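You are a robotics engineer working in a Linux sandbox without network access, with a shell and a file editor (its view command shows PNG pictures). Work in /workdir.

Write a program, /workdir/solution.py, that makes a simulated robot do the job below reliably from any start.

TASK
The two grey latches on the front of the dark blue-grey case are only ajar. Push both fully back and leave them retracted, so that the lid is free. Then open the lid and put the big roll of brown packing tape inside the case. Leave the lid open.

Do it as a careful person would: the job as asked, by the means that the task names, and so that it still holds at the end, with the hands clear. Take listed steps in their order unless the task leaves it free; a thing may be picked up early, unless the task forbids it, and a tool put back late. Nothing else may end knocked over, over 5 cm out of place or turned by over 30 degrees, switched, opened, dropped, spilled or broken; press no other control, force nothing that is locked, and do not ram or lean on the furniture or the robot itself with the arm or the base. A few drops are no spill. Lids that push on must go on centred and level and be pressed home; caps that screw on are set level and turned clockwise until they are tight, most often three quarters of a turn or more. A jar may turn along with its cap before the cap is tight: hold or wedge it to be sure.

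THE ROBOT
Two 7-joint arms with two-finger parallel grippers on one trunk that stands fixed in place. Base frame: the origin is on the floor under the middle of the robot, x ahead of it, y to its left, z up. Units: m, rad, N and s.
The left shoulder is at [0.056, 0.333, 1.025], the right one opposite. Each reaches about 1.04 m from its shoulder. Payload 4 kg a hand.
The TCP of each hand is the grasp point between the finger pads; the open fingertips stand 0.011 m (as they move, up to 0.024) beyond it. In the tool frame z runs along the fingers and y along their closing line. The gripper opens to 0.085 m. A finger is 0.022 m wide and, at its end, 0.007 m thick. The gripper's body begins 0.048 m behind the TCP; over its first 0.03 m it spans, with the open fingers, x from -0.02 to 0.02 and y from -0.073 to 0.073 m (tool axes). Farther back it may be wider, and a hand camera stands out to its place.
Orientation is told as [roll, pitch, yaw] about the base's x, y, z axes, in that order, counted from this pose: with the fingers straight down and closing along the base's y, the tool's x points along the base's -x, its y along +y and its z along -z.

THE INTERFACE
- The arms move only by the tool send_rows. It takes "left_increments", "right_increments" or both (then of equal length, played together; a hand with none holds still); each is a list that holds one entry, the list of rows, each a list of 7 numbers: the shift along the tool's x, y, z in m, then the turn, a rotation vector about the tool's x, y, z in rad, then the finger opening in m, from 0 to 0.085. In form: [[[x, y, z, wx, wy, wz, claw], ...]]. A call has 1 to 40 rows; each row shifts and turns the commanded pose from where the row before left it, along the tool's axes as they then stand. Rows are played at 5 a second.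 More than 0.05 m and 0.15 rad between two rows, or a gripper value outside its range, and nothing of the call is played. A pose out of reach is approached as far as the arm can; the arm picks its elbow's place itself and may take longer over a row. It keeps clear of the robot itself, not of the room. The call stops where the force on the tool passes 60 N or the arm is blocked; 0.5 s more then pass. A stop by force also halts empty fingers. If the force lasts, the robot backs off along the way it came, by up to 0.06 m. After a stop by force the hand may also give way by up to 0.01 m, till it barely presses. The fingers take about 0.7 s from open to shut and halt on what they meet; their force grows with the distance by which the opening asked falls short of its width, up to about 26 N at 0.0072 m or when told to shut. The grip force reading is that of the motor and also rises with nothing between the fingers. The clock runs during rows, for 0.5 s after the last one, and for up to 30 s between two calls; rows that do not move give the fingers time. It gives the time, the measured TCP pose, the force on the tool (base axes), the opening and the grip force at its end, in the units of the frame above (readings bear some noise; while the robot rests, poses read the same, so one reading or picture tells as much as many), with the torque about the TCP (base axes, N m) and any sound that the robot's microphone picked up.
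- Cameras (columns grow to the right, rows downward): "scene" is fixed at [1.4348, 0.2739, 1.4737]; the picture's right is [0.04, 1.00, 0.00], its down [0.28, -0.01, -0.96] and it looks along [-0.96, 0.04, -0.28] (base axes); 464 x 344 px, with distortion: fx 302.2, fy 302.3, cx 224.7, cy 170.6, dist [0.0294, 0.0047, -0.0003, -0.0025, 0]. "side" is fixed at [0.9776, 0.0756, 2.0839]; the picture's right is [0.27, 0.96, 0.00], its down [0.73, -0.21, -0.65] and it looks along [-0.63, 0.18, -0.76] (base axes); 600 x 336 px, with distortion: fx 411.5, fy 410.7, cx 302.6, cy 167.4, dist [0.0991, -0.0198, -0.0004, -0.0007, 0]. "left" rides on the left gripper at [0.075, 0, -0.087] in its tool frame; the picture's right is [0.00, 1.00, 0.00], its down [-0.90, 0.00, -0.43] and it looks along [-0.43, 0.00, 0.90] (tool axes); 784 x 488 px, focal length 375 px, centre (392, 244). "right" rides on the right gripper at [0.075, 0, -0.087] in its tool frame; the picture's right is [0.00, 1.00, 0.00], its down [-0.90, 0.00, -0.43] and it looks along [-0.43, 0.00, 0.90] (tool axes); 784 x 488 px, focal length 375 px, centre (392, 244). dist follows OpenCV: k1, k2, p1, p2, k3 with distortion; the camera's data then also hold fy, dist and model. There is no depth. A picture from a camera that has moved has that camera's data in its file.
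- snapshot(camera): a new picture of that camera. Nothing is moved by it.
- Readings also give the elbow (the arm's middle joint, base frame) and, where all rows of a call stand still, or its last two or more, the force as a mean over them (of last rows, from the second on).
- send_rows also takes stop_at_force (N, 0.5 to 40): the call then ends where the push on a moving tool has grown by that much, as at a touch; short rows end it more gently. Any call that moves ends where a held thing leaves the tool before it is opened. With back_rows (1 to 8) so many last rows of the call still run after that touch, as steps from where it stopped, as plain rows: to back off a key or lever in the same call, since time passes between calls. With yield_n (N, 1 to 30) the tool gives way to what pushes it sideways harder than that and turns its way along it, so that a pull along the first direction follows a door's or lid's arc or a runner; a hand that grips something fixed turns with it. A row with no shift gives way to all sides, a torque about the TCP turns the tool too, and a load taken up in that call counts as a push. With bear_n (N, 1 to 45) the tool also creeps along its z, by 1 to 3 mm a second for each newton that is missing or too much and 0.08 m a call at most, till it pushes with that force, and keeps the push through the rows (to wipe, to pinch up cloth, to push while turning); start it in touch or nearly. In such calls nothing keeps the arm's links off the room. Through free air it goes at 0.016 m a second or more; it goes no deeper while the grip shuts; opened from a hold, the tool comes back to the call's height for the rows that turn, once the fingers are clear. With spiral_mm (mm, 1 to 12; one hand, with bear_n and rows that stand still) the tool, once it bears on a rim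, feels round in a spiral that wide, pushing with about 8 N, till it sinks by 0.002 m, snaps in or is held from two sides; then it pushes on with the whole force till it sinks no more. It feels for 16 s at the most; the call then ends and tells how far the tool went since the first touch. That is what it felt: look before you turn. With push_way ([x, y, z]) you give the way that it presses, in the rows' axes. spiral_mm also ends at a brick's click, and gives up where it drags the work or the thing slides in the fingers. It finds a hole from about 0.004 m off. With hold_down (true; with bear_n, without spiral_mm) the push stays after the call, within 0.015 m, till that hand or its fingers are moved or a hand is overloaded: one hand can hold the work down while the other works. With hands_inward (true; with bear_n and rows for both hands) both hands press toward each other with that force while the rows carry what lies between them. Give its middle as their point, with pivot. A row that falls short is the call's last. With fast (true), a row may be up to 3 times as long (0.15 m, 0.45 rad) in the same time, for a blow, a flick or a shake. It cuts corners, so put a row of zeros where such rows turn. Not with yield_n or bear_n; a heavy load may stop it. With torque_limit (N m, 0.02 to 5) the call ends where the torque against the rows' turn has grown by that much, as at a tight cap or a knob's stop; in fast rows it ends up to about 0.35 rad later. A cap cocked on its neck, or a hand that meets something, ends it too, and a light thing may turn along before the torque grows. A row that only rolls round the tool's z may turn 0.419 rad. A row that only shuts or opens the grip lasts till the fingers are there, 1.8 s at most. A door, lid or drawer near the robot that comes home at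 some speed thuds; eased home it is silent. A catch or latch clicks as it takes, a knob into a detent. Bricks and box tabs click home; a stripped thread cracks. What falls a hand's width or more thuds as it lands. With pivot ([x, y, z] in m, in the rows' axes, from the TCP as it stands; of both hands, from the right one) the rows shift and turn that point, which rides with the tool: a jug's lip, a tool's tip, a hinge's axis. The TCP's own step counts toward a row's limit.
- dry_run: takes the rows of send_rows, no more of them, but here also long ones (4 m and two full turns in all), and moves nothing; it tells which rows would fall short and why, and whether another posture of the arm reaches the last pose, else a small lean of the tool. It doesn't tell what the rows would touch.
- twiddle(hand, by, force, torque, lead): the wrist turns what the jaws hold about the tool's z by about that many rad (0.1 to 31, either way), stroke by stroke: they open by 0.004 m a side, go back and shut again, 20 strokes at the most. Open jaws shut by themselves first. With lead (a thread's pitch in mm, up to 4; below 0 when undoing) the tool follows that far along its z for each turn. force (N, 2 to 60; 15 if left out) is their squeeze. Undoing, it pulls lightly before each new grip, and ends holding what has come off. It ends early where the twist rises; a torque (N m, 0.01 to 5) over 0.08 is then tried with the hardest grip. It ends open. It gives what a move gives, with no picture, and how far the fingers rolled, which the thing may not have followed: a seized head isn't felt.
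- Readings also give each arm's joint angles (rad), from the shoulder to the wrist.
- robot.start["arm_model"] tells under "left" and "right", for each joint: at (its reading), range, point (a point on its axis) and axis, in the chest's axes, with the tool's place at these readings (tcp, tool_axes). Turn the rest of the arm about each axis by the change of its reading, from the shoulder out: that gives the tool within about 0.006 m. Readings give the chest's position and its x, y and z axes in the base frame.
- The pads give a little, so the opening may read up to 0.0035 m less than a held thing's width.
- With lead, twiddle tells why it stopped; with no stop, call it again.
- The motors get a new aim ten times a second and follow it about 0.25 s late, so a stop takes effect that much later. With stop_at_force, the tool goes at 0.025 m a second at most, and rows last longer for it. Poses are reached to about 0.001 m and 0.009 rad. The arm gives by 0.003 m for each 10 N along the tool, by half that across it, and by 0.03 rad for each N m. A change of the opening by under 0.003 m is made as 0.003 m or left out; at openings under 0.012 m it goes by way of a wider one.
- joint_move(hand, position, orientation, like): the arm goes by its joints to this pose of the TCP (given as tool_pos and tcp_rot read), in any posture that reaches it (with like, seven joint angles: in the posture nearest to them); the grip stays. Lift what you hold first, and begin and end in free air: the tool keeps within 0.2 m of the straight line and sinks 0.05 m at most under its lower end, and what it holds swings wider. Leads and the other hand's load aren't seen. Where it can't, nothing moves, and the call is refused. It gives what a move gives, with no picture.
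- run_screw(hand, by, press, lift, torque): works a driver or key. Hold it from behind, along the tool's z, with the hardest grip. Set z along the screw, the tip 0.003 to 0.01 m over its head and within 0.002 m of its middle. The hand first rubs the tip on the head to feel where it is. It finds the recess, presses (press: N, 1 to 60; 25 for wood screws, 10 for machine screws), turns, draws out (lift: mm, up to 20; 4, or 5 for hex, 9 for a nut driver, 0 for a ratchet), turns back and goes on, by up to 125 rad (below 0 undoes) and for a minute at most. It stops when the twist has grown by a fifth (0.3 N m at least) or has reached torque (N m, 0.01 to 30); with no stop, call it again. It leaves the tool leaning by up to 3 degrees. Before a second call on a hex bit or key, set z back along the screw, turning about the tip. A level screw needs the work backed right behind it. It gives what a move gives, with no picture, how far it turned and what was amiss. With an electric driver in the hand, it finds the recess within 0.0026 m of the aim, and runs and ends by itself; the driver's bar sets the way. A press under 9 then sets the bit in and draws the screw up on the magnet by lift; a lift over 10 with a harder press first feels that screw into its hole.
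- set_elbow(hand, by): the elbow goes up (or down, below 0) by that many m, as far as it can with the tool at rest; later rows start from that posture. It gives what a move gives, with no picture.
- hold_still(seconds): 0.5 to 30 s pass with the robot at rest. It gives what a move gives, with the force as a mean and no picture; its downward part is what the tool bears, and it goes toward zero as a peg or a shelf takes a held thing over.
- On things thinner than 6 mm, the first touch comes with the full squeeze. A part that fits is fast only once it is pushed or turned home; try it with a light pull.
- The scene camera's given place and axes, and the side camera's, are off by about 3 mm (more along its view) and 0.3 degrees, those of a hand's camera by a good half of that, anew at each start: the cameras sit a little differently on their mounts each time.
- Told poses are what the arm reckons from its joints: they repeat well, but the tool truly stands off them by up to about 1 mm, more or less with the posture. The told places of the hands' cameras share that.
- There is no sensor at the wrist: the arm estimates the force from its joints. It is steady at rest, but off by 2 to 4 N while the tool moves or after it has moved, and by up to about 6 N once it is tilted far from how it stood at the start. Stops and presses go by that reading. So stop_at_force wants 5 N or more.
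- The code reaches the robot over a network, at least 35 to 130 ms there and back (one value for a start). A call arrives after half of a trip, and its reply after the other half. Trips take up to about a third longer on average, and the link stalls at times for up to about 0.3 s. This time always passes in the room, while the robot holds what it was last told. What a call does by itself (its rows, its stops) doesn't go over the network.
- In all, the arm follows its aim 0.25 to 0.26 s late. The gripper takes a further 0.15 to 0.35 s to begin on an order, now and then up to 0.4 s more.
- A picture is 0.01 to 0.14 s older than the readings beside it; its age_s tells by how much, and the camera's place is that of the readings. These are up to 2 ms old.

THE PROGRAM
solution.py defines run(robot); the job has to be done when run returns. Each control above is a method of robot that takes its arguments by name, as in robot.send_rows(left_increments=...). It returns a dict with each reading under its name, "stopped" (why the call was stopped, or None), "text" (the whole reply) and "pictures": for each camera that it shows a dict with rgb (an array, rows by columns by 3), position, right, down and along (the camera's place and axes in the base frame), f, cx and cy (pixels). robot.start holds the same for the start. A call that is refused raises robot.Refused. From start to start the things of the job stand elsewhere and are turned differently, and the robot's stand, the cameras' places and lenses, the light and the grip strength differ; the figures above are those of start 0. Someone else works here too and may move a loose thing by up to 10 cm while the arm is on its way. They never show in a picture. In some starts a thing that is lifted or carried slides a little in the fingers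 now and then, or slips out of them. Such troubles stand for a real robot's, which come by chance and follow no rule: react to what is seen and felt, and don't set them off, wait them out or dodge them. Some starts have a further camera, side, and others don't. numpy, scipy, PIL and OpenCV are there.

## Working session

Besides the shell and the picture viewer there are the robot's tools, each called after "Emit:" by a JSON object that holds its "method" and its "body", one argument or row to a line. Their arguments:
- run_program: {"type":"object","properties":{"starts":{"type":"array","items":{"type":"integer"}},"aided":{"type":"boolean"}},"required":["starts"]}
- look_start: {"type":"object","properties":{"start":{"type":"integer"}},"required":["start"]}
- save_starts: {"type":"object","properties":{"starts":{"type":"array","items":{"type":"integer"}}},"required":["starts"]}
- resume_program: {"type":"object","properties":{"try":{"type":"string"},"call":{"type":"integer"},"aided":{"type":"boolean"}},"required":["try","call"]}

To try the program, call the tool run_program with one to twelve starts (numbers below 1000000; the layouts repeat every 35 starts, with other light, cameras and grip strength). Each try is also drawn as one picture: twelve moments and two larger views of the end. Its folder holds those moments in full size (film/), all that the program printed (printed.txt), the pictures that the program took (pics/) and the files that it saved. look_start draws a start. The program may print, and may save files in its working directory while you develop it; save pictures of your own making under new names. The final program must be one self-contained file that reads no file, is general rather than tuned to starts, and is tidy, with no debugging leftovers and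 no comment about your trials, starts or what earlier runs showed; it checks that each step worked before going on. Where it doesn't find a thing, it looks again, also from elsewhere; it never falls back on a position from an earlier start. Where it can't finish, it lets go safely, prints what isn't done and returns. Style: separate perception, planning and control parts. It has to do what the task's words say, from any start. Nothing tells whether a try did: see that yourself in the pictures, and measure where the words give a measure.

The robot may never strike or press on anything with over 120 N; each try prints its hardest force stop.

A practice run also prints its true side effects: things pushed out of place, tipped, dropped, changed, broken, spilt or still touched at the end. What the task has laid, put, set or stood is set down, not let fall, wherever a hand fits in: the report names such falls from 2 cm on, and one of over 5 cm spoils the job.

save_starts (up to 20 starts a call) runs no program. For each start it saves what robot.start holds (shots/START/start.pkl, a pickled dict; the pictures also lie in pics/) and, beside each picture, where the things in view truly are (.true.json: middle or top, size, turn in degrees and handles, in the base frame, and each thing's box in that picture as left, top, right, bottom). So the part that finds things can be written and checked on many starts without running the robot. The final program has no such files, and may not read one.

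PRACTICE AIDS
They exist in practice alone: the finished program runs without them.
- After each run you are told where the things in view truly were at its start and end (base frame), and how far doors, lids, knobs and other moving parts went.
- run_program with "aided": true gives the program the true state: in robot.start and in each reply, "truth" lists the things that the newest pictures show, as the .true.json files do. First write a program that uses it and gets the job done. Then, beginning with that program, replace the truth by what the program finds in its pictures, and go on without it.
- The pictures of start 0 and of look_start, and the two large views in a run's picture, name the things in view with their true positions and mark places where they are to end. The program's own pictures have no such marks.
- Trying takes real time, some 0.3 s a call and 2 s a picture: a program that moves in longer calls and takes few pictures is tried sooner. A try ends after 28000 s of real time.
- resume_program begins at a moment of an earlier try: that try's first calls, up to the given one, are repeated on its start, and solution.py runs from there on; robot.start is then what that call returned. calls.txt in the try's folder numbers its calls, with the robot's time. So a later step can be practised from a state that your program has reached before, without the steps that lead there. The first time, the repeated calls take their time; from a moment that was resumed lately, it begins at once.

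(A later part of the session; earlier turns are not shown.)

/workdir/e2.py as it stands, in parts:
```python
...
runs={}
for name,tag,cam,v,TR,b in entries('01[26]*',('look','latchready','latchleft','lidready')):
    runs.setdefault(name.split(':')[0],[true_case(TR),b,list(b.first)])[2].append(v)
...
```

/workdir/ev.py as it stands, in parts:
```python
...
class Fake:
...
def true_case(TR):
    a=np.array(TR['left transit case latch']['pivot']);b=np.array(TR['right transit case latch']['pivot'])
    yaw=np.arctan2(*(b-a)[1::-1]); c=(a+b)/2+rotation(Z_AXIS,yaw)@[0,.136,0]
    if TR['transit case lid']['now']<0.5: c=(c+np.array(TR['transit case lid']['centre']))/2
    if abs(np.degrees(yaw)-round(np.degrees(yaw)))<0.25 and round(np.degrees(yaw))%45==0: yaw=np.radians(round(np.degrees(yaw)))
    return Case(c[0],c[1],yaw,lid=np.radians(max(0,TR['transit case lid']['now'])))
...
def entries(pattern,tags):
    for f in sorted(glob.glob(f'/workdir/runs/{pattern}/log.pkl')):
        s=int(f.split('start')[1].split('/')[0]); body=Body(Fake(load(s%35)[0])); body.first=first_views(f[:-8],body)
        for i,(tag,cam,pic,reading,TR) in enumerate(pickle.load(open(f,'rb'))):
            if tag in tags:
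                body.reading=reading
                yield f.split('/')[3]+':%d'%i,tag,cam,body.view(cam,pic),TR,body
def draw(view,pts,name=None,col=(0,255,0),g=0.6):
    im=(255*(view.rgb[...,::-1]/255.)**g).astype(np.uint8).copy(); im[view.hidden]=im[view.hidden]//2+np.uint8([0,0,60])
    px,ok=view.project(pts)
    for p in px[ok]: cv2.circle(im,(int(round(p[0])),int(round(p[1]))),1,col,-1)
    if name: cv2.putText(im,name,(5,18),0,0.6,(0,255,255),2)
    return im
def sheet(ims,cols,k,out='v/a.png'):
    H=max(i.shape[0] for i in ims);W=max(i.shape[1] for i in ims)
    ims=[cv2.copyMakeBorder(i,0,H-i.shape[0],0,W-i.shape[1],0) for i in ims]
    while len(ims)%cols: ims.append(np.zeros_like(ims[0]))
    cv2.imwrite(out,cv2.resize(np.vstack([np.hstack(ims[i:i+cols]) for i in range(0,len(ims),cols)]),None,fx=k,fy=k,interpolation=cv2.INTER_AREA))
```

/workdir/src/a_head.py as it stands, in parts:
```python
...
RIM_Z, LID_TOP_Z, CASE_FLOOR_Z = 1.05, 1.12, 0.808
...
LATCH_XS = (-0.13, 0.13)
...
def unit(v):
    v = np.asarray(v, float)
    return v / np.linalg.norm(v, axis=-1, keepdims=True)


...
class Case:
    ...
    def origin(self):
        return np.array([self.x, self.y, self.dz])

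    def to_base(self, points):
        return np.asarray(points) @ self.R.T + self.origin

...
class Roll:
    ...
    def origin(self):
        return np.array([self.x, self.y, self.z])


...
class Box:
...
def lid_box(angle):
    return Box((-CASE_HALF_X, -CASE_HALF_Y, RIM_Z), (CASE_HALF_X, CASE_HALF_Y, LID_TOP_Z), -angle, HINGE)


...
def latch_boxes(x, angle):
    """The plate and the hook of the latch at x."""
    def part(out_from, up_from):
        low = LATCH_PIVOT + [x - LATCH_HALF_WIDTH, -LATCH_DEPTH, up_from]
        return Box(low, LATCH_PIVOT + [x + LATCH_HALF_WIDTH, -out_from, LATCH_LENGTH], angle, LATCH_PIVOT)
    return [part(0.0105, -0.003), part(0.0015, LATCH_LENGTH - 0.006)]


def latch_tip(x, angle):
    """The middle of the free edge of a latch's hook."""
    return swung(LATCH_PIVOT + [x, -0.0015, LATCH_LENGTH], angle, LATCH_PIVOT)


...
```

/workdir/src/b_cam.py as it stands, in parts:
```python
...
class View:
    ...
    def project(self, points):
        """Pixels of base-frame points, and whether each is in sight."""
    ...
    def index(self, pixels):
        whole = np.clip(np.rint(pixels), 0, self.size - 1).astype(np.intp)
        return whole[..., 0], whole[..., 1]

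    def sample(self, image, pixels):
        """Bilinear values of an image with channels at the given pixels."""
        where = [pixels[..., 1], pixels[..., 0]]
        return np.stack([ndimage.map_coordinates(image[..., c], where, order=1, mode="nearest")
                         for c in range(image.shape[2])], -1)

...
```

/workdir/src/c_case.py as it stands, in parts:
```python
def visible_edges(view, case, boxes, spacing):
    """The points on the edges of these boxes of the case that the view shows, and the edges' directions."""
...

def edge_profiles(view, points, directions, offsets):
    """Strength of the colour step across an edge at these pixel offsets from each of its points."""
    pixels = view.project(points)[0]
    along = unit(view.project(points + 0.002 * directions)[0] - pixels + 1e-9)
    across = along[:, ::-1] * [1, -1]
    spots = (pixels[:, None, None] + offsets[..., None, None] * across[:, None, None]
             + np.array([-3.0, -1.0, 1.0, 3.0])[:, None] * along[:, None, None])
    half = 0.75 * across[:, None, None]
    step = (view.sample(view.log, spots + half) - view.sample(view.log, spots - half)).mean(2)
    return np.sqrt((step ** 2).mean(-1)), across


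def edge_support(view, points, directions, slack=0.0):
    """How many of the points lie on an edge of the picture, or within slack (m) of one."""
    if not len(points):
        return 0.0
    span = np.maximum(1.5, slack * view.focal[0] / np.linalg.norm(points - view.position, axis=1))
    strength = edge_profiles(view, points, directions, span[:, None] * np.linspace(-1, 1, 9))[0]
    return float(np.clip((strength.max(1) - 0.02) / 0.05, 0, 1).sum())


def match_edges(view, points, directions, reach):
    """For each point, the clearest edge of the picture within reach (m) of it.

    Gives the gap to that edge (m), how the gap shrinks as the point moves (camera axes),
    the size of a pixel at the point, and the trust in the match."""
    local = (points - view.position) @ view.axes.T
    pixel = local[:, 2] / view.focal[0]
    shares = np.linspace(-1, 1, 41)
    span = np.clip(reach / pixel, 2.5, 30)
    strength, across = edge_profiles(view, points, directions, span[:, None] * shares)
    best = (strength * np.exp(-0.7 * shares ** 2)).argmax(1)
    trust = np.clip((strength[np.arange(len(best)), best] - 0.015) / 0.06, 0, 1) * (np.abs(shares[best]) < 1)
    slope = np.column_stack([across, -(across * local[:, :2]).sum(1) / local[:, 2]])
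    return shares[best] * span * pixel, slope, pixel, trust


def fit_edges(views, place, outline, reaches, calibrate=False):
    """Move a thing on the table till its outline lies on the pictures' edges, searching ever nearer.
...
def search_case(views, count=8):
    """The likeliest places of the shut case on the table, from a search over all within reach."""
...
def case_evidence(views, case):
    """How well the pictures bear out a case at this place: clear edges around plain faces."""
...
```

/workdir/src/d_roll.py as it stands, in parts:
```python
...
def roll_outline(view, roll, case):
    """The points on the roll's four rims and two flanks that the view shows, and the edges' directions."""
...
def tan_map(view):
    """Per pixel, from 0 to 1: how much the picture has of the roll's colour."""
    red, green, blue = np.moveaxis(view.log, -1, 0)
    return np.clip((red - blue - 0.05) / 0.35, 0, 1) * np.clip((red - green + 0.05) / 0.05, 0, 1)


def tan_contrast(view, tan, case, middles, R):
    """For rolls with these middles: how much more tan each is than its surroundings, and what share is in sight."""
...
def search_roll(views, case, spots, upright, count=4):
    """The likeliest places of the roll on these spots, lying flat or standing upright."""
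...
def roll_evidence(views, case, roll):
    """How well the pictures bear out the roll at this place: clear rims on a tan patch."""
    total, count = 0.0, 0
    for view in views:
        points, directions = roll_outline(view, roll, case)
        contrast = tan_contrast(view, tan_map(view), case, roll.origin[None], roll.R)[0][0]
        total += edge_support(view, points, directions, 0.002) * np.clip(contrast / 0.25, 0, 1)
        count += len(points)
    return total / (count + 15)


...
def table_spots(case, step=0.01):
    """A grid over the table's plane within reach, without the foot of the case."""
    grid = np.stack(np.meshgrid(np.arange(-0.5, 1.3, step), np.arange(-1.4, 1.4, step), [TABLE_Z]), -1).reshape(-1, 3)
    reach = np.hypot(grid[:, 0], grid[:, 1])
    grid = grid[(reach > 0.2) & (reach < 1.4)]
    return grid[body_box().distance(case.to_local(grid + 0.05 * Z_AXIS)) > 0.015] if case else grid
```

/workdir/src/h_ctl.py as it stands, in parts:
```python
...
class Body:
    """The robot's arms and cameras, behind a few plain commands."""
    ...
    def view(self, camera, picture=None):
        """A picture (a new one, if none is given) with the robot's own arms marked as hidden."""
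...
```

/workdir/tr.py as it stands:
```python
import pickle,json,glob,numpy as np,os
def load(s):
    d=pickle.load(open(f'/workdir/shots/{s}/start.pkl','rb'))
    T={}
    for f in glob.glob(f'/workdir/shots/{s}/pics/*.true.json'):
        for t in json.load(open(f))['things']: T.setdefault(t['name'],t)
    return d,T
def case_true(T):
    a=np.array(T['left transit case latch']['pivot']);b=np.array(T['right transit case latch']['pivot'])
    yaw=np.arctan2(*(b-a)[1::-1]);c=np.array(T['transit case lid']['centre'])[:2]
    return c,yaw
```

View /workdir/v/a.png

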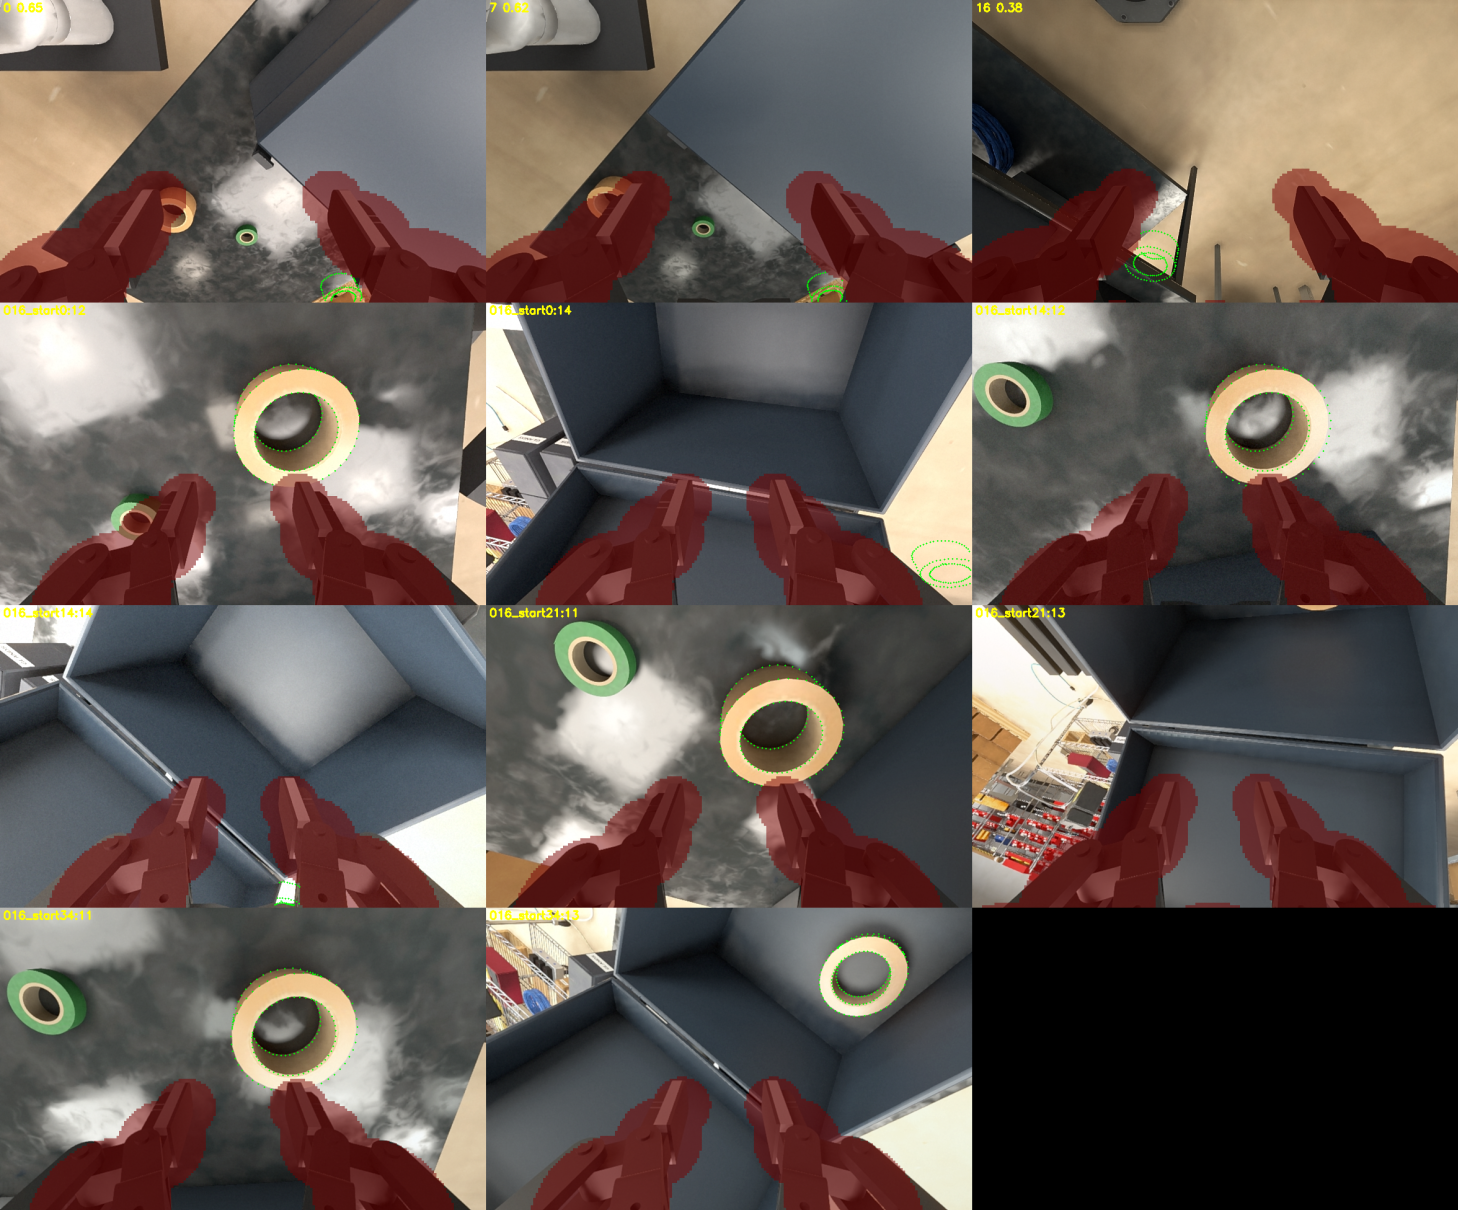

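```bash
cd /workdir && cat > r3.py <<'E'
exec(open('ev.py').read())
def sharp(view,points,directions):
    if not len(points): return 0
    pixels=view.project(points)[0]
    along=unit(view.project(points+0.002*directions)[0]-pixels+1e-9); across=along[:,::-1]*[1,-1]
    span=np.maximum(1.0,0.0015*view.focal[0]/np.linalg.norm(points-view.position,axis=1))
    spots=pixels[:,None]+(span[:,None]*np.linspace(-1,1,5))[...,None]*across[:,None]
    def st(d): return np.sqrt(((view.sample(view.log,spots+0.75*d[:,None])-view.sample(view.log,spots-0.75*d[:,None]))**2).mean(-1))
    return np.clip((st(across)-2.5*st(along)-0.01).max(1)/0.03,0,1).sum()
def feats(v,case,r):
    p,d=roll_outline(v,r,case); c,share=tan_contrast(v,tan_map(v),case,r.origin[None],r.R)
    return [sharp(v,p,d)/(len(p)+15),c[0],share[0]]
def cands(v,case,spots,up):
    return [fit_edges([v],g,lambda v,r:roll_outline(v,r,case),(0.012,0.006,0.003)) for g in search_roll([v],case,spots,up)]
rows=[]
def do(name,v,case,tr,inside):
    spots=case.to_base([[x,y,CASE_FLOOR_Z] for x in np.arange(-.115,.116,.01) for y in np.arange(-.075,.076,.01)])
    for kind,sp,up in (('flat',table_spots(case),False),('up',table_spots(case),True))+((('in',spots,False),) if case.lid else ()):
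        for r in cands(v,case,sp,up):
            e=np.linalg.norm(r.origin-tr)
            rows.append((name,kind,e,feats(v,case,r)))
for s in range(0,40,2):
    d,T=load(s); b=Body(Fake(d)); c,yaw=case_true(T); case=Case(*c,yaw)
    for c in d['pictures']: do('%d%s'%(s,c),b.view(c,d['pictures'][c]),case,np.array(T['packing tape roll']['centre']),False)
for name,tag,cam,v,TR,body in entries('01[56]*',('rollready','rollleft','L')):
    do(name+cam,v,true_case(TR),np.array(TR['packing tape roll']['centre']),None)
np.set_printoptions(precision=2)
good=[r for r in rows if r[1]!='up' and r[2]<0.015]
print('true',len(good)); 
for r in sorted(good,key=lambda r:r[3][0])[:12]: print(r[0],r[1],np.array(r[3]))
print('low contrast'); 
for r in sorted(good,key=lambda r:r[3][1])[:8]: print(r[0],r[1],np.array(r[3]))
for k in ('flat','up','in'):
    print('false',k)
    for r in sorted([r for r in rows if r[1]==k and (k=='up' or r[2]>0.03)],key=lambda r:-r[3][0]*min(1,r[3][1]/0.3))[:7]: print(r[0],'%.2f'%r[2],np.array(r[3]))
E
python3 r3.py
```

```text
true 80
2right flat [0.31 0.76 1.  ]
24scene flat [0.37 0.72 1.  ]
18right flat [0.73 0.96 0.71]
18right flat [0.75 0.96 0.71]
6left flat [0.77 0.89 0.75]
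10side flat [0.78 0.74 1.  ]
12side flat [0.79 0.8  1.  ]
0scene flat [0.81 0.83 1.  ]
14scene flat [0.82 0.89 1.  ]
14scene flat [0.82 0.89 1.  ]
0scene flat [0.82 0.83 1.  ]
14side flat [0.82 1.   1.  ]
low contrast
30scene flat [0.85 0.5  1.  ]
30scene flat [0.86 0.5  1.  ]
015_start14:14right in [0.83 0.57 1.  ]
22side flat [0.89 0.64 1.  ]
10left flat [0.89 0.67 1.  ]
6scene flat [0.87 0.7  1.  ]
6scene flat [0.87 0.7  1.  ]
28scene flat [0.85 0.7  1.  ]
false flat
016_start21:14side 1.30 [0.58 0.41 1.  ]
30side 0.03 [0.58 0.43 1.  ]
016_start21:14side 1.34 [0.54 0.37 1.  ]
26side 0.03 [0.54 0.49 1.  ]
26scene 0.95 [0.53 0.53 1.  ]
38side 0.03 [0.52 0.36 1.  ]
016_start21:14side 1.31 [0.51 0.34 1.  ]
false up
30scene 1.02 [0.81 0.32 1.  ]
28scene 0.66 [0.74 0.67 0.75]
6side 1.11 [0.67 0.32 1.  ]
8side 0.73 [0.66 0.58 0.92]
016_start34:14side 0.91 [0.64 0.39 1.  ]
015_start14:15side 0.55 [0.65 0.29 1.  ]
16left 0.78 [0.63 0.35 1.  ]
false in
016_start21:14side 0.03 [0.48 0.31 1.  ]
016_start34:14side 0.04 [0.31 0.1  1.  ]
016_start34:13right 0.08 [0.09 0.16 1.  ]
016_start34:13right 0.09 [0.05 0.19 0.5 ]
016_start34:13right 0.05 [0.07 0.05 1.  ]
015_start14:14right 0.07 [0.04 0.09 1.  ]
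015_start14:14right 0.09 [0.07 0.04 1.  ]
```

```bash
cd /workdir && python3 - <<'E'
s=open('src/c_case.py').read()
a=s.index('def edge_support'); b=s.index('def match_edges')
s=s[:a]+'''def edge_support(view, points, directions, slack):
    """How many of the points lie within slack (m) of an edge of the picture that runs their way."""
    if not len(points):
        return 0.0
    pixels, along, across = edge_axes(view, points, directions)
    span = np.maximum(1.0, slack * view.focal[0] / np.linalg.norm(points - view.position, axis=1))
    spots = pixels[:, None] + (span[:, None] * np.linspace(-1, 1, 7))[..., None] * across[:, None]
    steps = [np.sqrt((colour_step(view, spots, way[:, None]) ** 2).mean(-1)) for way in (across, along)]
    return float(np.clip((steps[0] - 2.5 * steps[1] - 0.01).max(1) / 0.03, 0, 1).sum())


'''+s[b:]
a=s.index('def edge_profiles'); b=s.index('def edge_support')
s=s[:a]+'''def edge_axes(view, points, directions):
    """The pixels of points on an edge, and the directions along and across that edge in the picture."""
    pixels = view.project(points)[0]
    along = unit(view.project(points + 0.002 * directions)[0] - pixels + 1e-9)
    return pixels, along, along[:, ::-1] * [1, -1]


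def colour_step(view, pixels, way):
    return view.sample(view.log, pixels + 0.75 * way) - view.sample(view.log, pixels - 0.75 * way)


'''+s[b:]
s=s.replace('''    strength, across = edge_profiles(view, points, directions, span[:, None] * shares)
''','''    pixels, along, across = (part[:, None, None] for part in edge_axes(view, points, directions))
    spots = pixels + (span[:, None] * shares)[..., None, None] * across + np.array([-3.0, -1.0, 1.0, 3.0])[:, None] * along
    strength = np.sqrt((colour_step(view, spots, across).mean(2) ** 2).mean(-1))
    across = across[:, 0, 0]
''')
open('src/c_case.py','w').write(s)
s=open('src/d_roll.py').read()
s=s.replace("edge_support(view, points, directions, 0.002) * np.clip(contrast / 0.25, 0, 1)","edge_support(view, points, directions, 0.0015) * np.clip(contrast / 0.5, 0, 1)")
open('src/d_roll.py','w').write(s)
E
cat > c1.py <<'E'
exec(open('ev.py').read())
for s in range(40):
    d,T=load(s); b=Body(Fake(d)); c,yaw=case_true(T)
    V={c:b.view(c,d['pictures'][c]) for c in d['pictures']}; out=[]
    for cams in (['scene'],['scene','left','right'],['scene','side','left','right']):
        t=time.time(); vs=[V[k] for k in cams]
        fits=[fit_edges(vs,g,case_outline,(0.02,0.01,0.005,0.003)) for g in search_case(vs)]
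        R=sorted([(case_evidence(vs,k),np.hypot(k.x-c[0],k.y-c[1]),(np.degrees(k.yaw-yaw)+90)%180-90) for k in fits],reverse=True)
        wrong=[r[0] for r in R if r[1]>0.03 or abs(r[2])>6]
        out.append('%.2f %3.0fmm %4.1f wrong %.2f %.0fs'%(R[0][0],R[0][1]*1e3,R[0][2],max(wrong,default=0),time.time()-t))
    print(s,' | '.join(out),flush=True)
E
timeout 570 python3 c1.py
```

```text
0 0.45  12mm -0.0 wrong 0.25 1s | 0.52   4mm -0.2 wrong 0.25 3s | 0.65   0mm  0.2 wrong 0.33 3s
1 0.69   5mm -0.3 wrong 0.34 1s | 0.61   1mm -1.0 wrong 0.33 4s | 0.71   1mm -1.1 wrong 0.33 5s
2 0.47   7mm  1.0 wrong 0.37 1s | 0.53   9mm  2.6 wrong 0.41 4s | 0.61   7mm -0.2 wrong 0.36 4s
3 0.69  11mm -0.4 wrong 0.44 1s | 0.69  10mm -0.5 wrong 0.28 3s | 0.62   1mm  0.2 wrong 0.34 4s
4 0.65   7mm -0.1 wrong 0.37 3s | 0.63   3mm  0.2 wrong 0.37 8s | 0.67   4mm  0.2 wrong 0.33 8s
5 0.56   5mm -0.0 wrong 0.28 1s | 0.61   5mm  0.2 wrong 0.30 3s | 0.67   6mm -0.4 wrong 0.29 4s
6 0.59  14mm  0.0 wrong 0.46 1s | 0.62  14mm -0.2 wrong 0.46 3s | 0.63   3mm  0.0 wrong 0.26 2s
7 0.47   7mm -0.7 wrong 0.24 1s | 0.46   3mm -0.6 wrong 0.29 2s | 0.60   3mm -0.6 wrong 0.29 3s
8 0.70   7mm -0.2 wrong 0.47 2s | 0.68   5mm  0.7 wrong 0.47 5s | 0.73   4mm  0.7 wrong 0.32 7s
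9 0.73   5mm -0.6 wrong 0.40 1s | 0.71   4mm -0.5 wrong 0.29 4s | 0.79   4mm -0.5 wrong 0.32 4s
10 0.53   8mm -0.3 wrong 0.31 1s | 0.45  13mm -0.3 wrong 0.31 3s | 0.66   6mm -0.2 wrong 0.28 3s
11 0.55  13mm -1.7 wrong 0.30 1s | 0.58   3mm -0.5 wrong 0.23 4s | 0.66   2mm -0.1 wrong 0.30 8s
12 0.61   1mm  0.2 wrong 0.44 2s | 0.62   1mm -0.2 wrong 0.29 5s | 0.67   2mm -0.5 wrong 0.31 3s
13 0.60   3mm -0.3 wrong 0.42 1s | 0.61   3mm  0.2 wrong 0.21 3s | 0.67   3mm -0.4 wrong 0.26 3s
14 0.52   8mm -0.4 wrong 0.32 1s | 0.54   5mm  0.7 wrong 0.32 2s | 0.63   4mm  0.7 wrong 0.24 3s
15 0.68  10mm  0.9 wrong 0.47 2s | 0.69  10mm  0.6 wrong 0.47 5s | 0.71   3mm  0.2 wrong 0.30 6s
16 0.75   6mm -0.5 wrong 0.29 1s | 0.77   5mm -0.5 wrong 0.35 3s | 0.77   5mm -0.6 wrong 0.24 3s
17 0.65   5mm  0.1 wrong 0.38 1s | 0.62   3mm  0.1 wrong 0.38 3s | 0.67   2mm -0.0 wrong 0.31 4s
18 0.65   5mm -0.1 wrong 0.32 1s | 0.53   3mm  0.1 wrong 0.27 4s | 0.56   3mm -0.3 wrong 0.31 4s
19 0.64   2mm -0.3 wrong 0.32 2s | 0.64   2mm -0.1 wrong 0.33 4s | 0.70   3mm -0.3 wrong 0.34 5s
20 0.62   4mm -0.1 wrong 0.31 1s | 0.65   1mm -0.5 wrong 0.31 3s | 0.71   1mm -0.4 wrong 0.30 5s
21 0.63   8mm -0.4 wrong 0.40 1s | 0.61   8mm -0.4 wrong 0.42 3s | 0.72   4mm -0.3 wrong 0.32 3s
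22 0.54  10mm -0.4 wrong 0.42 1s | 0.52  10mm -0.5 wrong 0.32 4s | 0.63   4mm  0.0 wrong 0.37 4s
23 0.38  31mm  0.4 wrong 0.38 1s | 0.48   1mm  0.5 wrong 0.31 2s | 0.60   1mm  0.0 wrong 0.34 11s
24 0.43   8mm  0.4 wrong 0.29 1s | 0.48   4mm  2.4 wrong 0.39 2s | 0.63   4mm  0.1 wrong 0.26 3s
25 0.68   6mm -0.1 wrong 0.35 1s | 0.61   2mm -0.6 wrong 0.30 3s | 0.69   2mm -0.7 wrong 0.29 4s
26 0.57   9mm -0.5 wrong 0.40 1s | 0.53   3mm  0.8 wrong 0.30 4s | 0.62   7mm  0.0 wrong 0.25 4s
27 0.52   7mm -0.3 wrong 0.33 1s | 0.57   5mm  0.1 wrong 0.22 2s | 0.67   5mm  0.1 wrong 0.26 3s
28 0.58  11mm -0.5 wrong 0.34 1s | 0.53  11mm -0.5 wrong 0.34 3s | 0.63   2mm -0.2 wrong 0.32 4s
29 0.47  17mm -1.0 wrong 0.41 1s | 0.53   2mm -0.1 wrong 0.30 4s | 0.63   4mm  0.2 wrong 0.34 5s
30 0.63   7mm -0.1 wrong 0.47 1s | 0.60   2mm  0.0 wrong 0.47 3s | 0.66   1mm  0.0 wrong 0.32 3s
31 0.64   9mm -0.6 wrong 0.25 2s | 0.59   7mm -0.3 wrong 0.32 4s | 0.61   3mm  1.1 wrong 0.27 4s
32 0.67   9mm -0.6 wrong 0.30 1s | 0.61   4mm  0.1 wrong 0.30 3s | 0.67   4mm  0.2 wrong 0.24 5s
33 0.53   2mm  0.3 wrong 0.35 3s | 0.56   2mm -0.3 wrong 0.35 8s | 0.70   4mm -0.2 wrong 0.36 6s
34 0.73   8mm -0.2 wrong 0.29 1s | 0.67   8mm -0.2 wrong 0.35 4s | 0.71   5mm  0.0 wrong 0.34 4s
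35 0.74   7mm -0.1 wrong 0.38 2s | 0.68   2mm  1.2 wrong 0.38 6s | 0.74   6mm -0.1 wrong 0.27 6s
36 0.58   4mm -0.4 wrong 0.43 1s | 0.58   3mm -0.2 wrong 0.43 2s | 0.70   1mm  0.2 wrong 0.43 3s
37 0.64   9mm  0.1 wrong 0.44 2s | 0.60   9mm -0.3 wrong 0.44 5s | 0.67   5mm -0.1 wrong 0.40 7s
38 0.48   6mm  1.3 wrong 0.39 1s | 0.56   6mm  0.2 wrong 0.34 3s | 0.66   3mm -0.4 wrong 0.26 3s
39 0.67   2mm -0.2 wrong 0.33 2s | 0.69   3mm -0.3 wrong 0.33 7s | 0.69   3mm -0.6 wrong 0.36 7s
```

```bash
cd /workdir && cat > l1.py <<'E'
exec(open('ev.py').read())
def latch_scores(view,case,x,angles):
    out=[]
    for a in angles:
        boxes=latch_boxes(x,a)
        p,d=visible_edges(view,case,boxes,0.002)
        out.append((edge_support(view,p,d,0.0015),len(p)))
    return np.array(out)
A=np.radians(np.arange(0,86,5))
ims=[]
cur=None
for name,tag,cam,v,TR,body in entries('01[56]*',('look','latchready','latchleft','lidready')):
    if body is not cur:
        cur=body; views=list(body.first); tc=true_case(TR); case=fit_edges(views,tc,case_outline,(0.01,0.005,0.003))
    if tag!='lidready':
        views.append(v); case=fit_edges(views,case,case_outline,(0.01,0.005,0.003),True)
    o=[]
    for x,n in zip(LATCH_XS,('left','right')):
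        S=latch_scores(v,case,x,A); sc=S[:,0]/(S[:,1]+20); i=sc.argmax(); t=TR[n+' transit case latch']['now']
        far=np.abs(np.degrees(A)-t)>17
        o.append('true %2.0f est %2.0f %.2f n=%3d other %.2f'%(t,np.degrees(A[i]),sc[i],S[i,1],sc[far].max()))
        if name.startswith('016') and S[i,1]>10 and len(ims)<30:
            im=draw(v,visible_edges(v,case,latch_boxes(x,A[i]),0.002)[0],g=0.7)
            c=v.project(case.to_base(latch_tip(x,np.radians(50))[None]))[0][0].astype(int)+100
            im=cv2.copyMakeBorder(im,100,100,100,100,0)[max(c[1]-80,0):c[1]+80,max(c[0]-80,0):c[0]+80]
            if im.size: ims.append(cv2.putText(cv2.resize(im,(240,240)),'%s %d %d'%(tag,t,np.degrees(A[i])),(2,14),0,0.5,(0,255,255),1))
    flip=replace(case,yaw=case.yaw+np.pi)
    print(name,tag,' | '.join(o))
sheet(ims,6,1)
E
python3 l1.py
```

```text
015_start14:0 look true 25 est 25 0.83 n=179 other 0.49 | true 25 est 25 0.74 n=150 other 0.41
015_start14:1 latchready true 25 est 25 0.74 n=149 other 0.31 | true 25 est  0 0.00 n=  0 other 0.00
015_start14:2 latchleft true 80 est 80 0.61 n=158 other 0.30 | true 25 est  0 0.00 n=  0 other 0.00
015_start14:3 latchready true 80 est  0 0.00 n=  0 other 0.00 | true 25 est 25 0.76 n=151 other 0.35
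015_start14:4 latchleft true 80 est  0 0.00 n=  0 other 0.00 | true 80 est 80 0.70 n=158 other 0.40
015_start14:5 look true 80 est 60 0.76 n=159 other 0.76 | true 80 est 80 0.70 n=153 other 0.40
015_start14:6 lidready true 80 est  0 0.00 n=  0 other 0.00 | true 80 est 20 0.40 n=113 other 0.40
015_start21:0 look true 25 est 25 0.68 n=178 other 0.44 | true 25 est 25 0.72 n=150 other 0.33
015_start21:1 latchready true 25 est 25 0.76 n=151 other 0.39 | true 25 est  0 0.00 n=  0 other 0.00
015_start21:2 latchleft true 80 est 80 0.70 n=158 other 0.41 | true 25 est  0 0.00 n=  0 other 0.00
015_start21:3 latchready true 80 est  0 0.00 n=  0 other 0.00 | true 25 est 25 0.81 n=151 other 0.41
015_start21:4 latchleft true 80 est  0 0.00 n=  0 other 0.00 | true 80 est 80 0.75 n=158 other 0.38
015_start28:0 look true 25 est 25 0.65 n=178 other 0.53 | true 25 est 25 0.73 n=150 other 0.33
015_start28:1 latchready true 25 est 25 0.80 n=151 other 0.36 | true 25 est  0 0.00 n=  0 other 0.00
015_start28:2 latchleft true 80 est 80 0.72 n=158 other 0.39 | true 25 est  0 0.00 n=  0 other 0.00
015_start28:3 latchready true 80 est  0 0.00 n=  0 other 0.00 | true 25 est 25 0.80 n=159 other 0.45
015_start28:4 latchleft true 80 est  0 0.00 n=  0 other 0.00 | true 80 est 80 0.75 n=175 other 0.47
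015_start34:0 look true 25 est 25 0.71 n=178 other 0.42 | true 25 est 25 0.69 n=150 other 0.37
015_start34:1 latchready true 25 est 25 0.76 n=151 other 0.35 | true 25 est  0 0.00 n=  0 other 0.00
015_start34:2 latchleft true 80 est 80 0.73 n=158 other 0.35 | true 25 est  0 0.00 n=  0 other 0.00
015_start34:3 latchready true 80 est  0 0.00 n=  0 other 0.00 | true 25 est 25 0.80 n=159 other 0.45
015_start34:4 latchleft true 80 est  0 0.00 n=  0 other 0.00 | true 80 est 85 0.72 n=177 other 0.38
016_start0:0 look true 25 est 25 0.79 n=180 other 0.57 | true 25 est 25 0.68 n=149 other 0.33
016_start0:1 latchready true 25 est 25 0.73 n=151 other 0.38 | true 25 est  0 0.00 n=  0 other 0.00
016_start0:2 latchleft true 80 est 80 0.68 n=158 other 0.35 | true 25 est  0 0.00 n=  0 other 0.00
016_start0:3 latchready true 80 est  0 0.00 n=  0 other 0.00 | true 25 est 25 0.78 n=159 other 0.41
016_start0:4 latchleft true 80 est  0 0.00 n=  0 other 0.00 | true 80 est 85 0.70 n=177 other 0.53
016_start0:5 look true 80 est 80 0.72 n=179 other 0.43 | true 80 est 80 0.60 n=156 other 0.37
016_start0:6 lidready true 80 est  0 0.00 n=  0 other 0.00 | true 80 est 80 0.46 n= 32 other 0.42
016_start14:0 look true 25 est 25 0.85 n=179 other 0.54 | true 25 est 25 0.74 n=150 other 0.39
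016_start14:1 latchready true 25 est 25 0.62 n=149 other 0.37 | true 25 est  0 0.00 n=  0 other 0.00
016_start14:2 latchleft true 80 est 80 0.56 n=158 other 0.35 | true 25 est  0 0.00 n=  0 other 0.00
016_start14:3 latchready true 80 est  0 0.00 n=  0 other 0.00 | true 25 est 25 0.78 n=151 other 0.40
016_start14:4 latchleft true 80 est  0 0.00 n=  0 other 0.00 | true 80 est 80 0.72 n=158 other 0.41
016_start14:5 look true 80 est 80 0.69 n=191 other 0.69 | true 80 est 85 0.62 n=156 other 0.28
016_start14:6 lidready true 80 est  0 0.00 n=  0 other 0.00 | true 80 est 80 0.48 n= 32 other 0.41
016_start21:0 look true 25 est 25 0.74 n=160 other 0.45 | true 25 est 25 0.72 n=150 other 0.33
016_start21:1 latchready true 25 est 25 0.80 n=151 other 0.36 | true 25 est  0 0.00 n=  0 other 0.00
016_start21:2 latchleft true 80 est 80 0.69 n=158 other 0.39 | true 25 est  0 0.00 n=  0 other 0.00
016_start21:3 latchready true 80 est  0 0.00 n=  0 other 0.00 | true 25 est 25 0.81 n=151 other 0.41
016_start21:4 latchleft true 80 est  0 0.00 n=  0 other 0.00 | true 80 est 80 0.73 n=158 other 0.44
016_start21:5 lidready true 80 est 80 0.72 n=121 other 0.33 | true 80 est 85 0.34 n= 70 other 0.09
016_start34:0 look true 25 est 25 0.74 n=160 other 0.40 | true 25 est 25 0.65 n=150 other 0.32
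016_start34:1 latchready true 25 est 25 0.75 n=151 other 0.34 | true 25 est  0 0.00 n=  0 other 0.00
016_start34:2 latchleft true 80 est 80 0.69 n=158 other 0.36 | true 25 est  0 0.00 n=  0 other 0.00
016_start34:3 latchready true 80 est  0 0.00 n=  0 other 0.00 | true 25 est 30 0.67 n=148 other 0.43
016_start34:4 latchleft true 80 est  0 0.00 n=  0 other 0.00 | true 80 est 85 0.69 n=177 other 0.42
016_start34:5 lidready true 80 est 15 0.41 n= 92 other 0.41 | true 80 est 80 0.53 n=142 other 0.32
```

View /workdir/v/a.png

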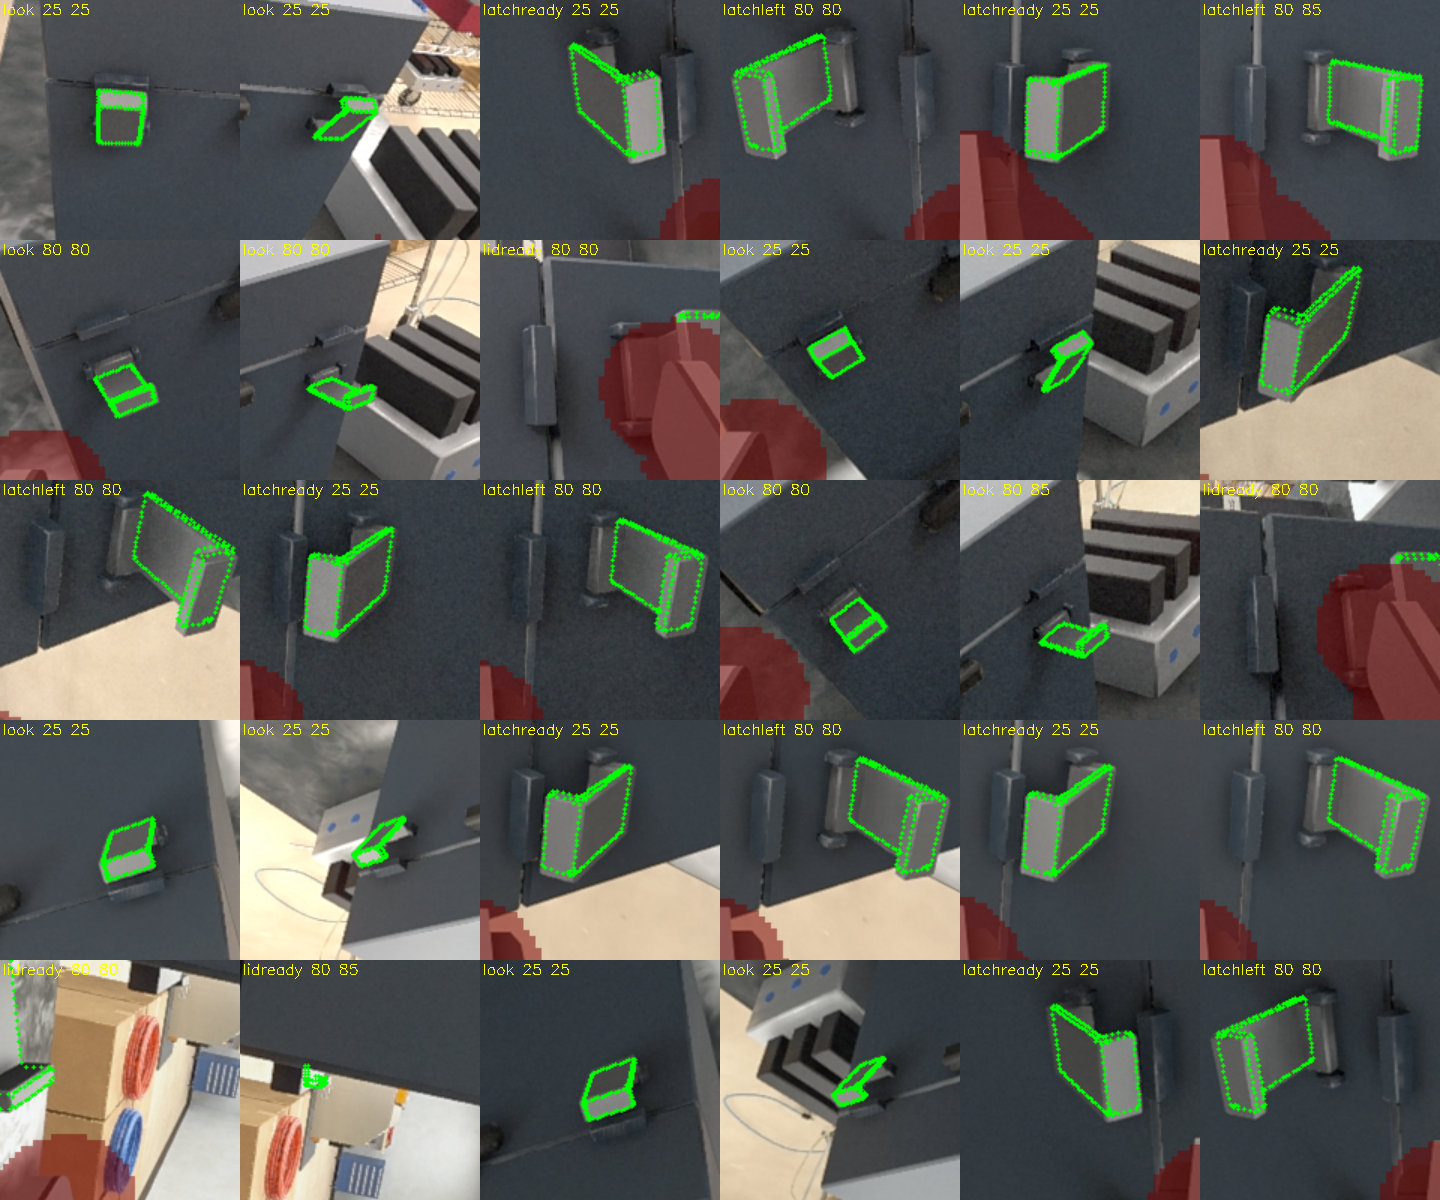

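```bash
cd /workdir && grep -h -r -A1 -E "hop|REFUSED" runs/*/printed.txt | cut -c1-400 | head -30; grep -l -E "hop|REFUSED" runs/*/printed.txt; python3 - <<'E'
from tr import load
d,T=load(0); print(d['arm_model']['left']['range'])
E
cat > l2.py <<'E'
exec(open('ev.py').read())
A=np.radians(np.arange(0,106,5))
def scan(views,case):
    out=[]
    for a in A:
        k=replace(case,lid=max(a,1e-3)); S=np.array([(edge_support(v,*pd,0.004),len(pd[0])) for v in views for pd in [visible_edges(v,k,[lid_box(a)],0.01)]]).sum(0)
        out.append(S[0]/(S[1]+20))
    return np.array(out)
for name,tag,cam,v,TR,body in entries('01[256]*',('open','lidleft','L','look')):
    case=true_case(TR); t=np.degrees(case.lid); sc=scan([v],case); i=sc.argmax()
    if tag=='look':
        if name.endswith(':0'):
            sc=scan(body.first[:1],case); i=sc.argmax(); cam='scene0'
        else: continue
    print(name,tag,cam,'true %.0f est %.0f %.2f  shut %.2f open %.2f other %.2f'%(t,np.degrees(A[i]),sc[i],sc[0],sc[-1],sc[np.abs(np.degrees(A)-t)>17].max()))
E
python3 l2.py
```

```text
 hop right True t 8.4 dq 0.12 None
 hop left True t 11.0 dq 0.01 None
 hop left True t 14.7 dq 0.01 None
route left 0.40 0.18 [ 0.911  0.829  1.211  1.674  0.593  1.401 -1.728]
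--
 hop left True t 21.4 dq 0.00 None
route left 0.63 0.52 [ 0.469  1.228  2.081  1.731 -0.321  1.275 -2.422]
--
 hop left True t 33.6 dq 0.01 None
 hop left True t 38.2 dq 0.03 None
route left 0.88 0.63 [-0.369  0.699  0.171  1.099  0.971  1.43  -0.321]
--
 hop left True t 51.8 dq 0.01 None
 hop left True t 54.8 dq 0.05 None
route left 2.31 1.36 [-0.129  0.511  0.46   2.083  1.974  0.95  -1.298]
--
 hop left True t 85.5 dq 0.02 None
 hop left True t 88.4 dq 0.02 None
route left 0.66 0.32 [-0.171  0.35   0.103  1.678 -0.039  1.116  0.92 ]
--
 hop left True t 123.5 dq 0.09 None
  snap side {'left transit case ': 80.0, 'right transit case': 80.0, 'transit case lid': 105.0}
--
 hop left True t 8.2 dq 0.08 None
 hop right True t 10.7 dq 0.01 None
route right 0.18 0.10 [ 1.308 -0.857  0.468  1.733  0.805  1.486  2.467]
--
 hop right True t 16.1 dq 0.08 None
route right 0.69 0.63 [ 1.644 -1.324  1.024  1.781  0.562  1.142  2.054]
--
runs/009_start0/printed.txt
runs/009_start25/printed.txt
runs/012_start14/printed.txt
runs/012_start21/printed.txt
runs/012_start28/printed.txt
runs/012_start34/printed.txt
runs/012_start7/printed.txt
runs/015_start14/printed.txt
[[-3.05433, 3.05433], [-2.19911, 2.19911], [-3.05433, 3.05433], [0.03491, 2.53073], [-3.05433, 3.05433], [-2.04204, 2.04204], [-3.05433, 3.05433]]
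012_start14:0 look scene0 true 0 est 0 0.81  shut 0.81 open 0.17 other 0.25
012_start14:9 lidleft right true 105 est 105 0.70  shut 0.08 open 0.70 other 0.33
012_start14:10 open scene true 105 est 105 0.79  shut 0.37 open 0.79 other 0.64
012_start14:11 open side true 105 est 105 0.84  shut 0.64 open 0.84 other 0.64
012_start14:15 L side true 105 est 100 0.78  shut 0.49 open 0.78 other 0.58
012_start21:0 look scene0 true 0 est 0 0.77  shut 0.77 open 0.15 other 0.34
012_start21:8 lidleft left true 105 est 105 0.80  shut 0.32 open 0.80 other 0.49
012_start21:9 open scene true 105 est 95 0.82  shut 0.35 open 0.77 other 0.67
012_start21:10 open side true 105 est 105 0.88  shut 0.50 open 0.88 other 0.50
012_start21:14 L side true 105 est 105 0.83  shut 0.51 open 0.83 other 0.51
012_start28:0 look scene0 true 0 est 0 0.75  shut 0.75 open 0.24 other 0.33
012_start28:8 lidleft left true 105 est 105 0.59  shut 0.15 open 0.59 other 0.18
012_start28:9 open scene true 105 est 105 0.85  shut 0.39 open 0.85 other 0.66
012_start28:10 open side true 105 est 105 0.85  shut 0.41 open 0.85 other 0.46
012_start28:14 L side true 105 est 105 0.82  shut 0.40 open 0.82 other 0.49
012_start34:0 look scene0 true 0 est 0 0.80  shut 0.80 open 0.20 other 0.29
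012_start34:8 lidleft left true 105 est 105 0.80  shut 0.30 open 0.80 other 0.30
012_start34:9 open scene true 105 est 105 0.84  shut 0.48 open 0.84 other 0.48
012_start34:10 open side true 105 est 105 0.85  shut 0.51 open 0.85 other 0.51
012_start34:14 L side true 105 est 105 0.85  shut 0.53 open 0.85 other 0.53
012_start7:0 look scene0 true 0 est 0 0.75  shut 0.75 open 0.13 other 0.16
012_start7:9 lidleft left true 105 est 105 0.90  shut 0.40 open 0.90 other 0.57
012_start7:10 open scene true 105 est 100 0.69  shut 0.40 open 0.66 other 0.64
012_start7:11 open side true 105 est 105 0.87  shut 0.58 open 0.87 other 0.61
012_start7:15 L side true 105 est 105 0.87  shut 0.56 open 0.87 other 0.61
015_start14:0 look scene0 true 0 est 0 0.81  shut 0.81 open 0.17 other 0.25
015_start14:9 lidleft right true 105 est 105 0.84  shut 0.33 open 0.84 other 0.54
015_start14:10 open scene true 105 est 105 0.78  shut 0.37 open 0.78 other 0.61
015_start14:11 open side true 105 est 105 0.81  shut 0.60 open 0.81 other 0.60
015_start14:15 L side true 105 est 105 0.83  shut 0.44 open 0.83 other 0.60
015_start21:0 look scene0 true 0 est 0 0.77  shut 0.77 open 0.15 other 0.34
015_start28:0 look scene0 true 0 est 0 0.75  shut 0.75 open 0.24 other 0.33
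015_start34:0 look scene0 true 0 est 0 0.80  shut 0.80 open 0.20 other 0.29
016_start0:0 look scene0 true 0 est 0 0.63  shut 0.63 open 0.13 other 0.17
016_start0:9 lidleft left true 105 est 105 0.89  shut 0.44 open 0.89 other 0.56
016_start0:10 open scene true 105 est 105 0.73  shut 0.56 open 0.73 other 0.66
016_start0:11 open side true 105 est 105 0.83  shut 0.46 open 0.83 other 0.59
016_start0:15 L side true 105 est 105 0.83  shut 0.47 open 0.83 other 0.60
016_start14:0 look scene0 true 0 est 0 0.81  shut 0.81 open 0.17 other 0.25
016_start14:9 lidleft right true 105 est 105 0.76  shut 0.22 open 0.76 other 0.37
016_start14:10 open scene true 105 est 105 0.77  shut 0.38 open 0.77 other 0.60
016_start14:11 open side true 105 est 105 0.81  shut 0.60 open 0.81 other 0.60
016_start14:15 L side true 105 est 105 0.82  shut 0.47 open 0.82 other 0.59
016_start21:0 look scene0 true 0 est 0 0.77  shut 0.77 open 0.15 other 0.34
016_start21:8 lidleft left true 105 est 105 0.58  shut 0.24 open 0.58 other 0.28
016_start21:9 open scene true 105 est 95 0.83  shut 0.34 open 0.75 other 0.67
016_start21:10 open side true 105 est 105 0.88  shut 0.48 open 0.88 other 0.48
016_start21:14 L side true 105 est 105 0.88  shut 0.49 open 0.88 other 0.49
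016_start34:0 look scene0 true 0 est 0 0.80  shut 0.80 open 0.20 other 0.29
016_start34:8 lidleft left true 105 est 105 0.81  shut 0.16 open 0.81 other 0.17
016_start34:9 open scene true 105 est 105 0.82  shut 0.43 open 0.82 other 0.44
016_start34:10 open side true 105 est 105 0.86  shut 0.53 open 0.86 other 0.53
016_start34:14 L side true 105 est 105 0.86  shut 0.52 open 0.86 other 0.52
```

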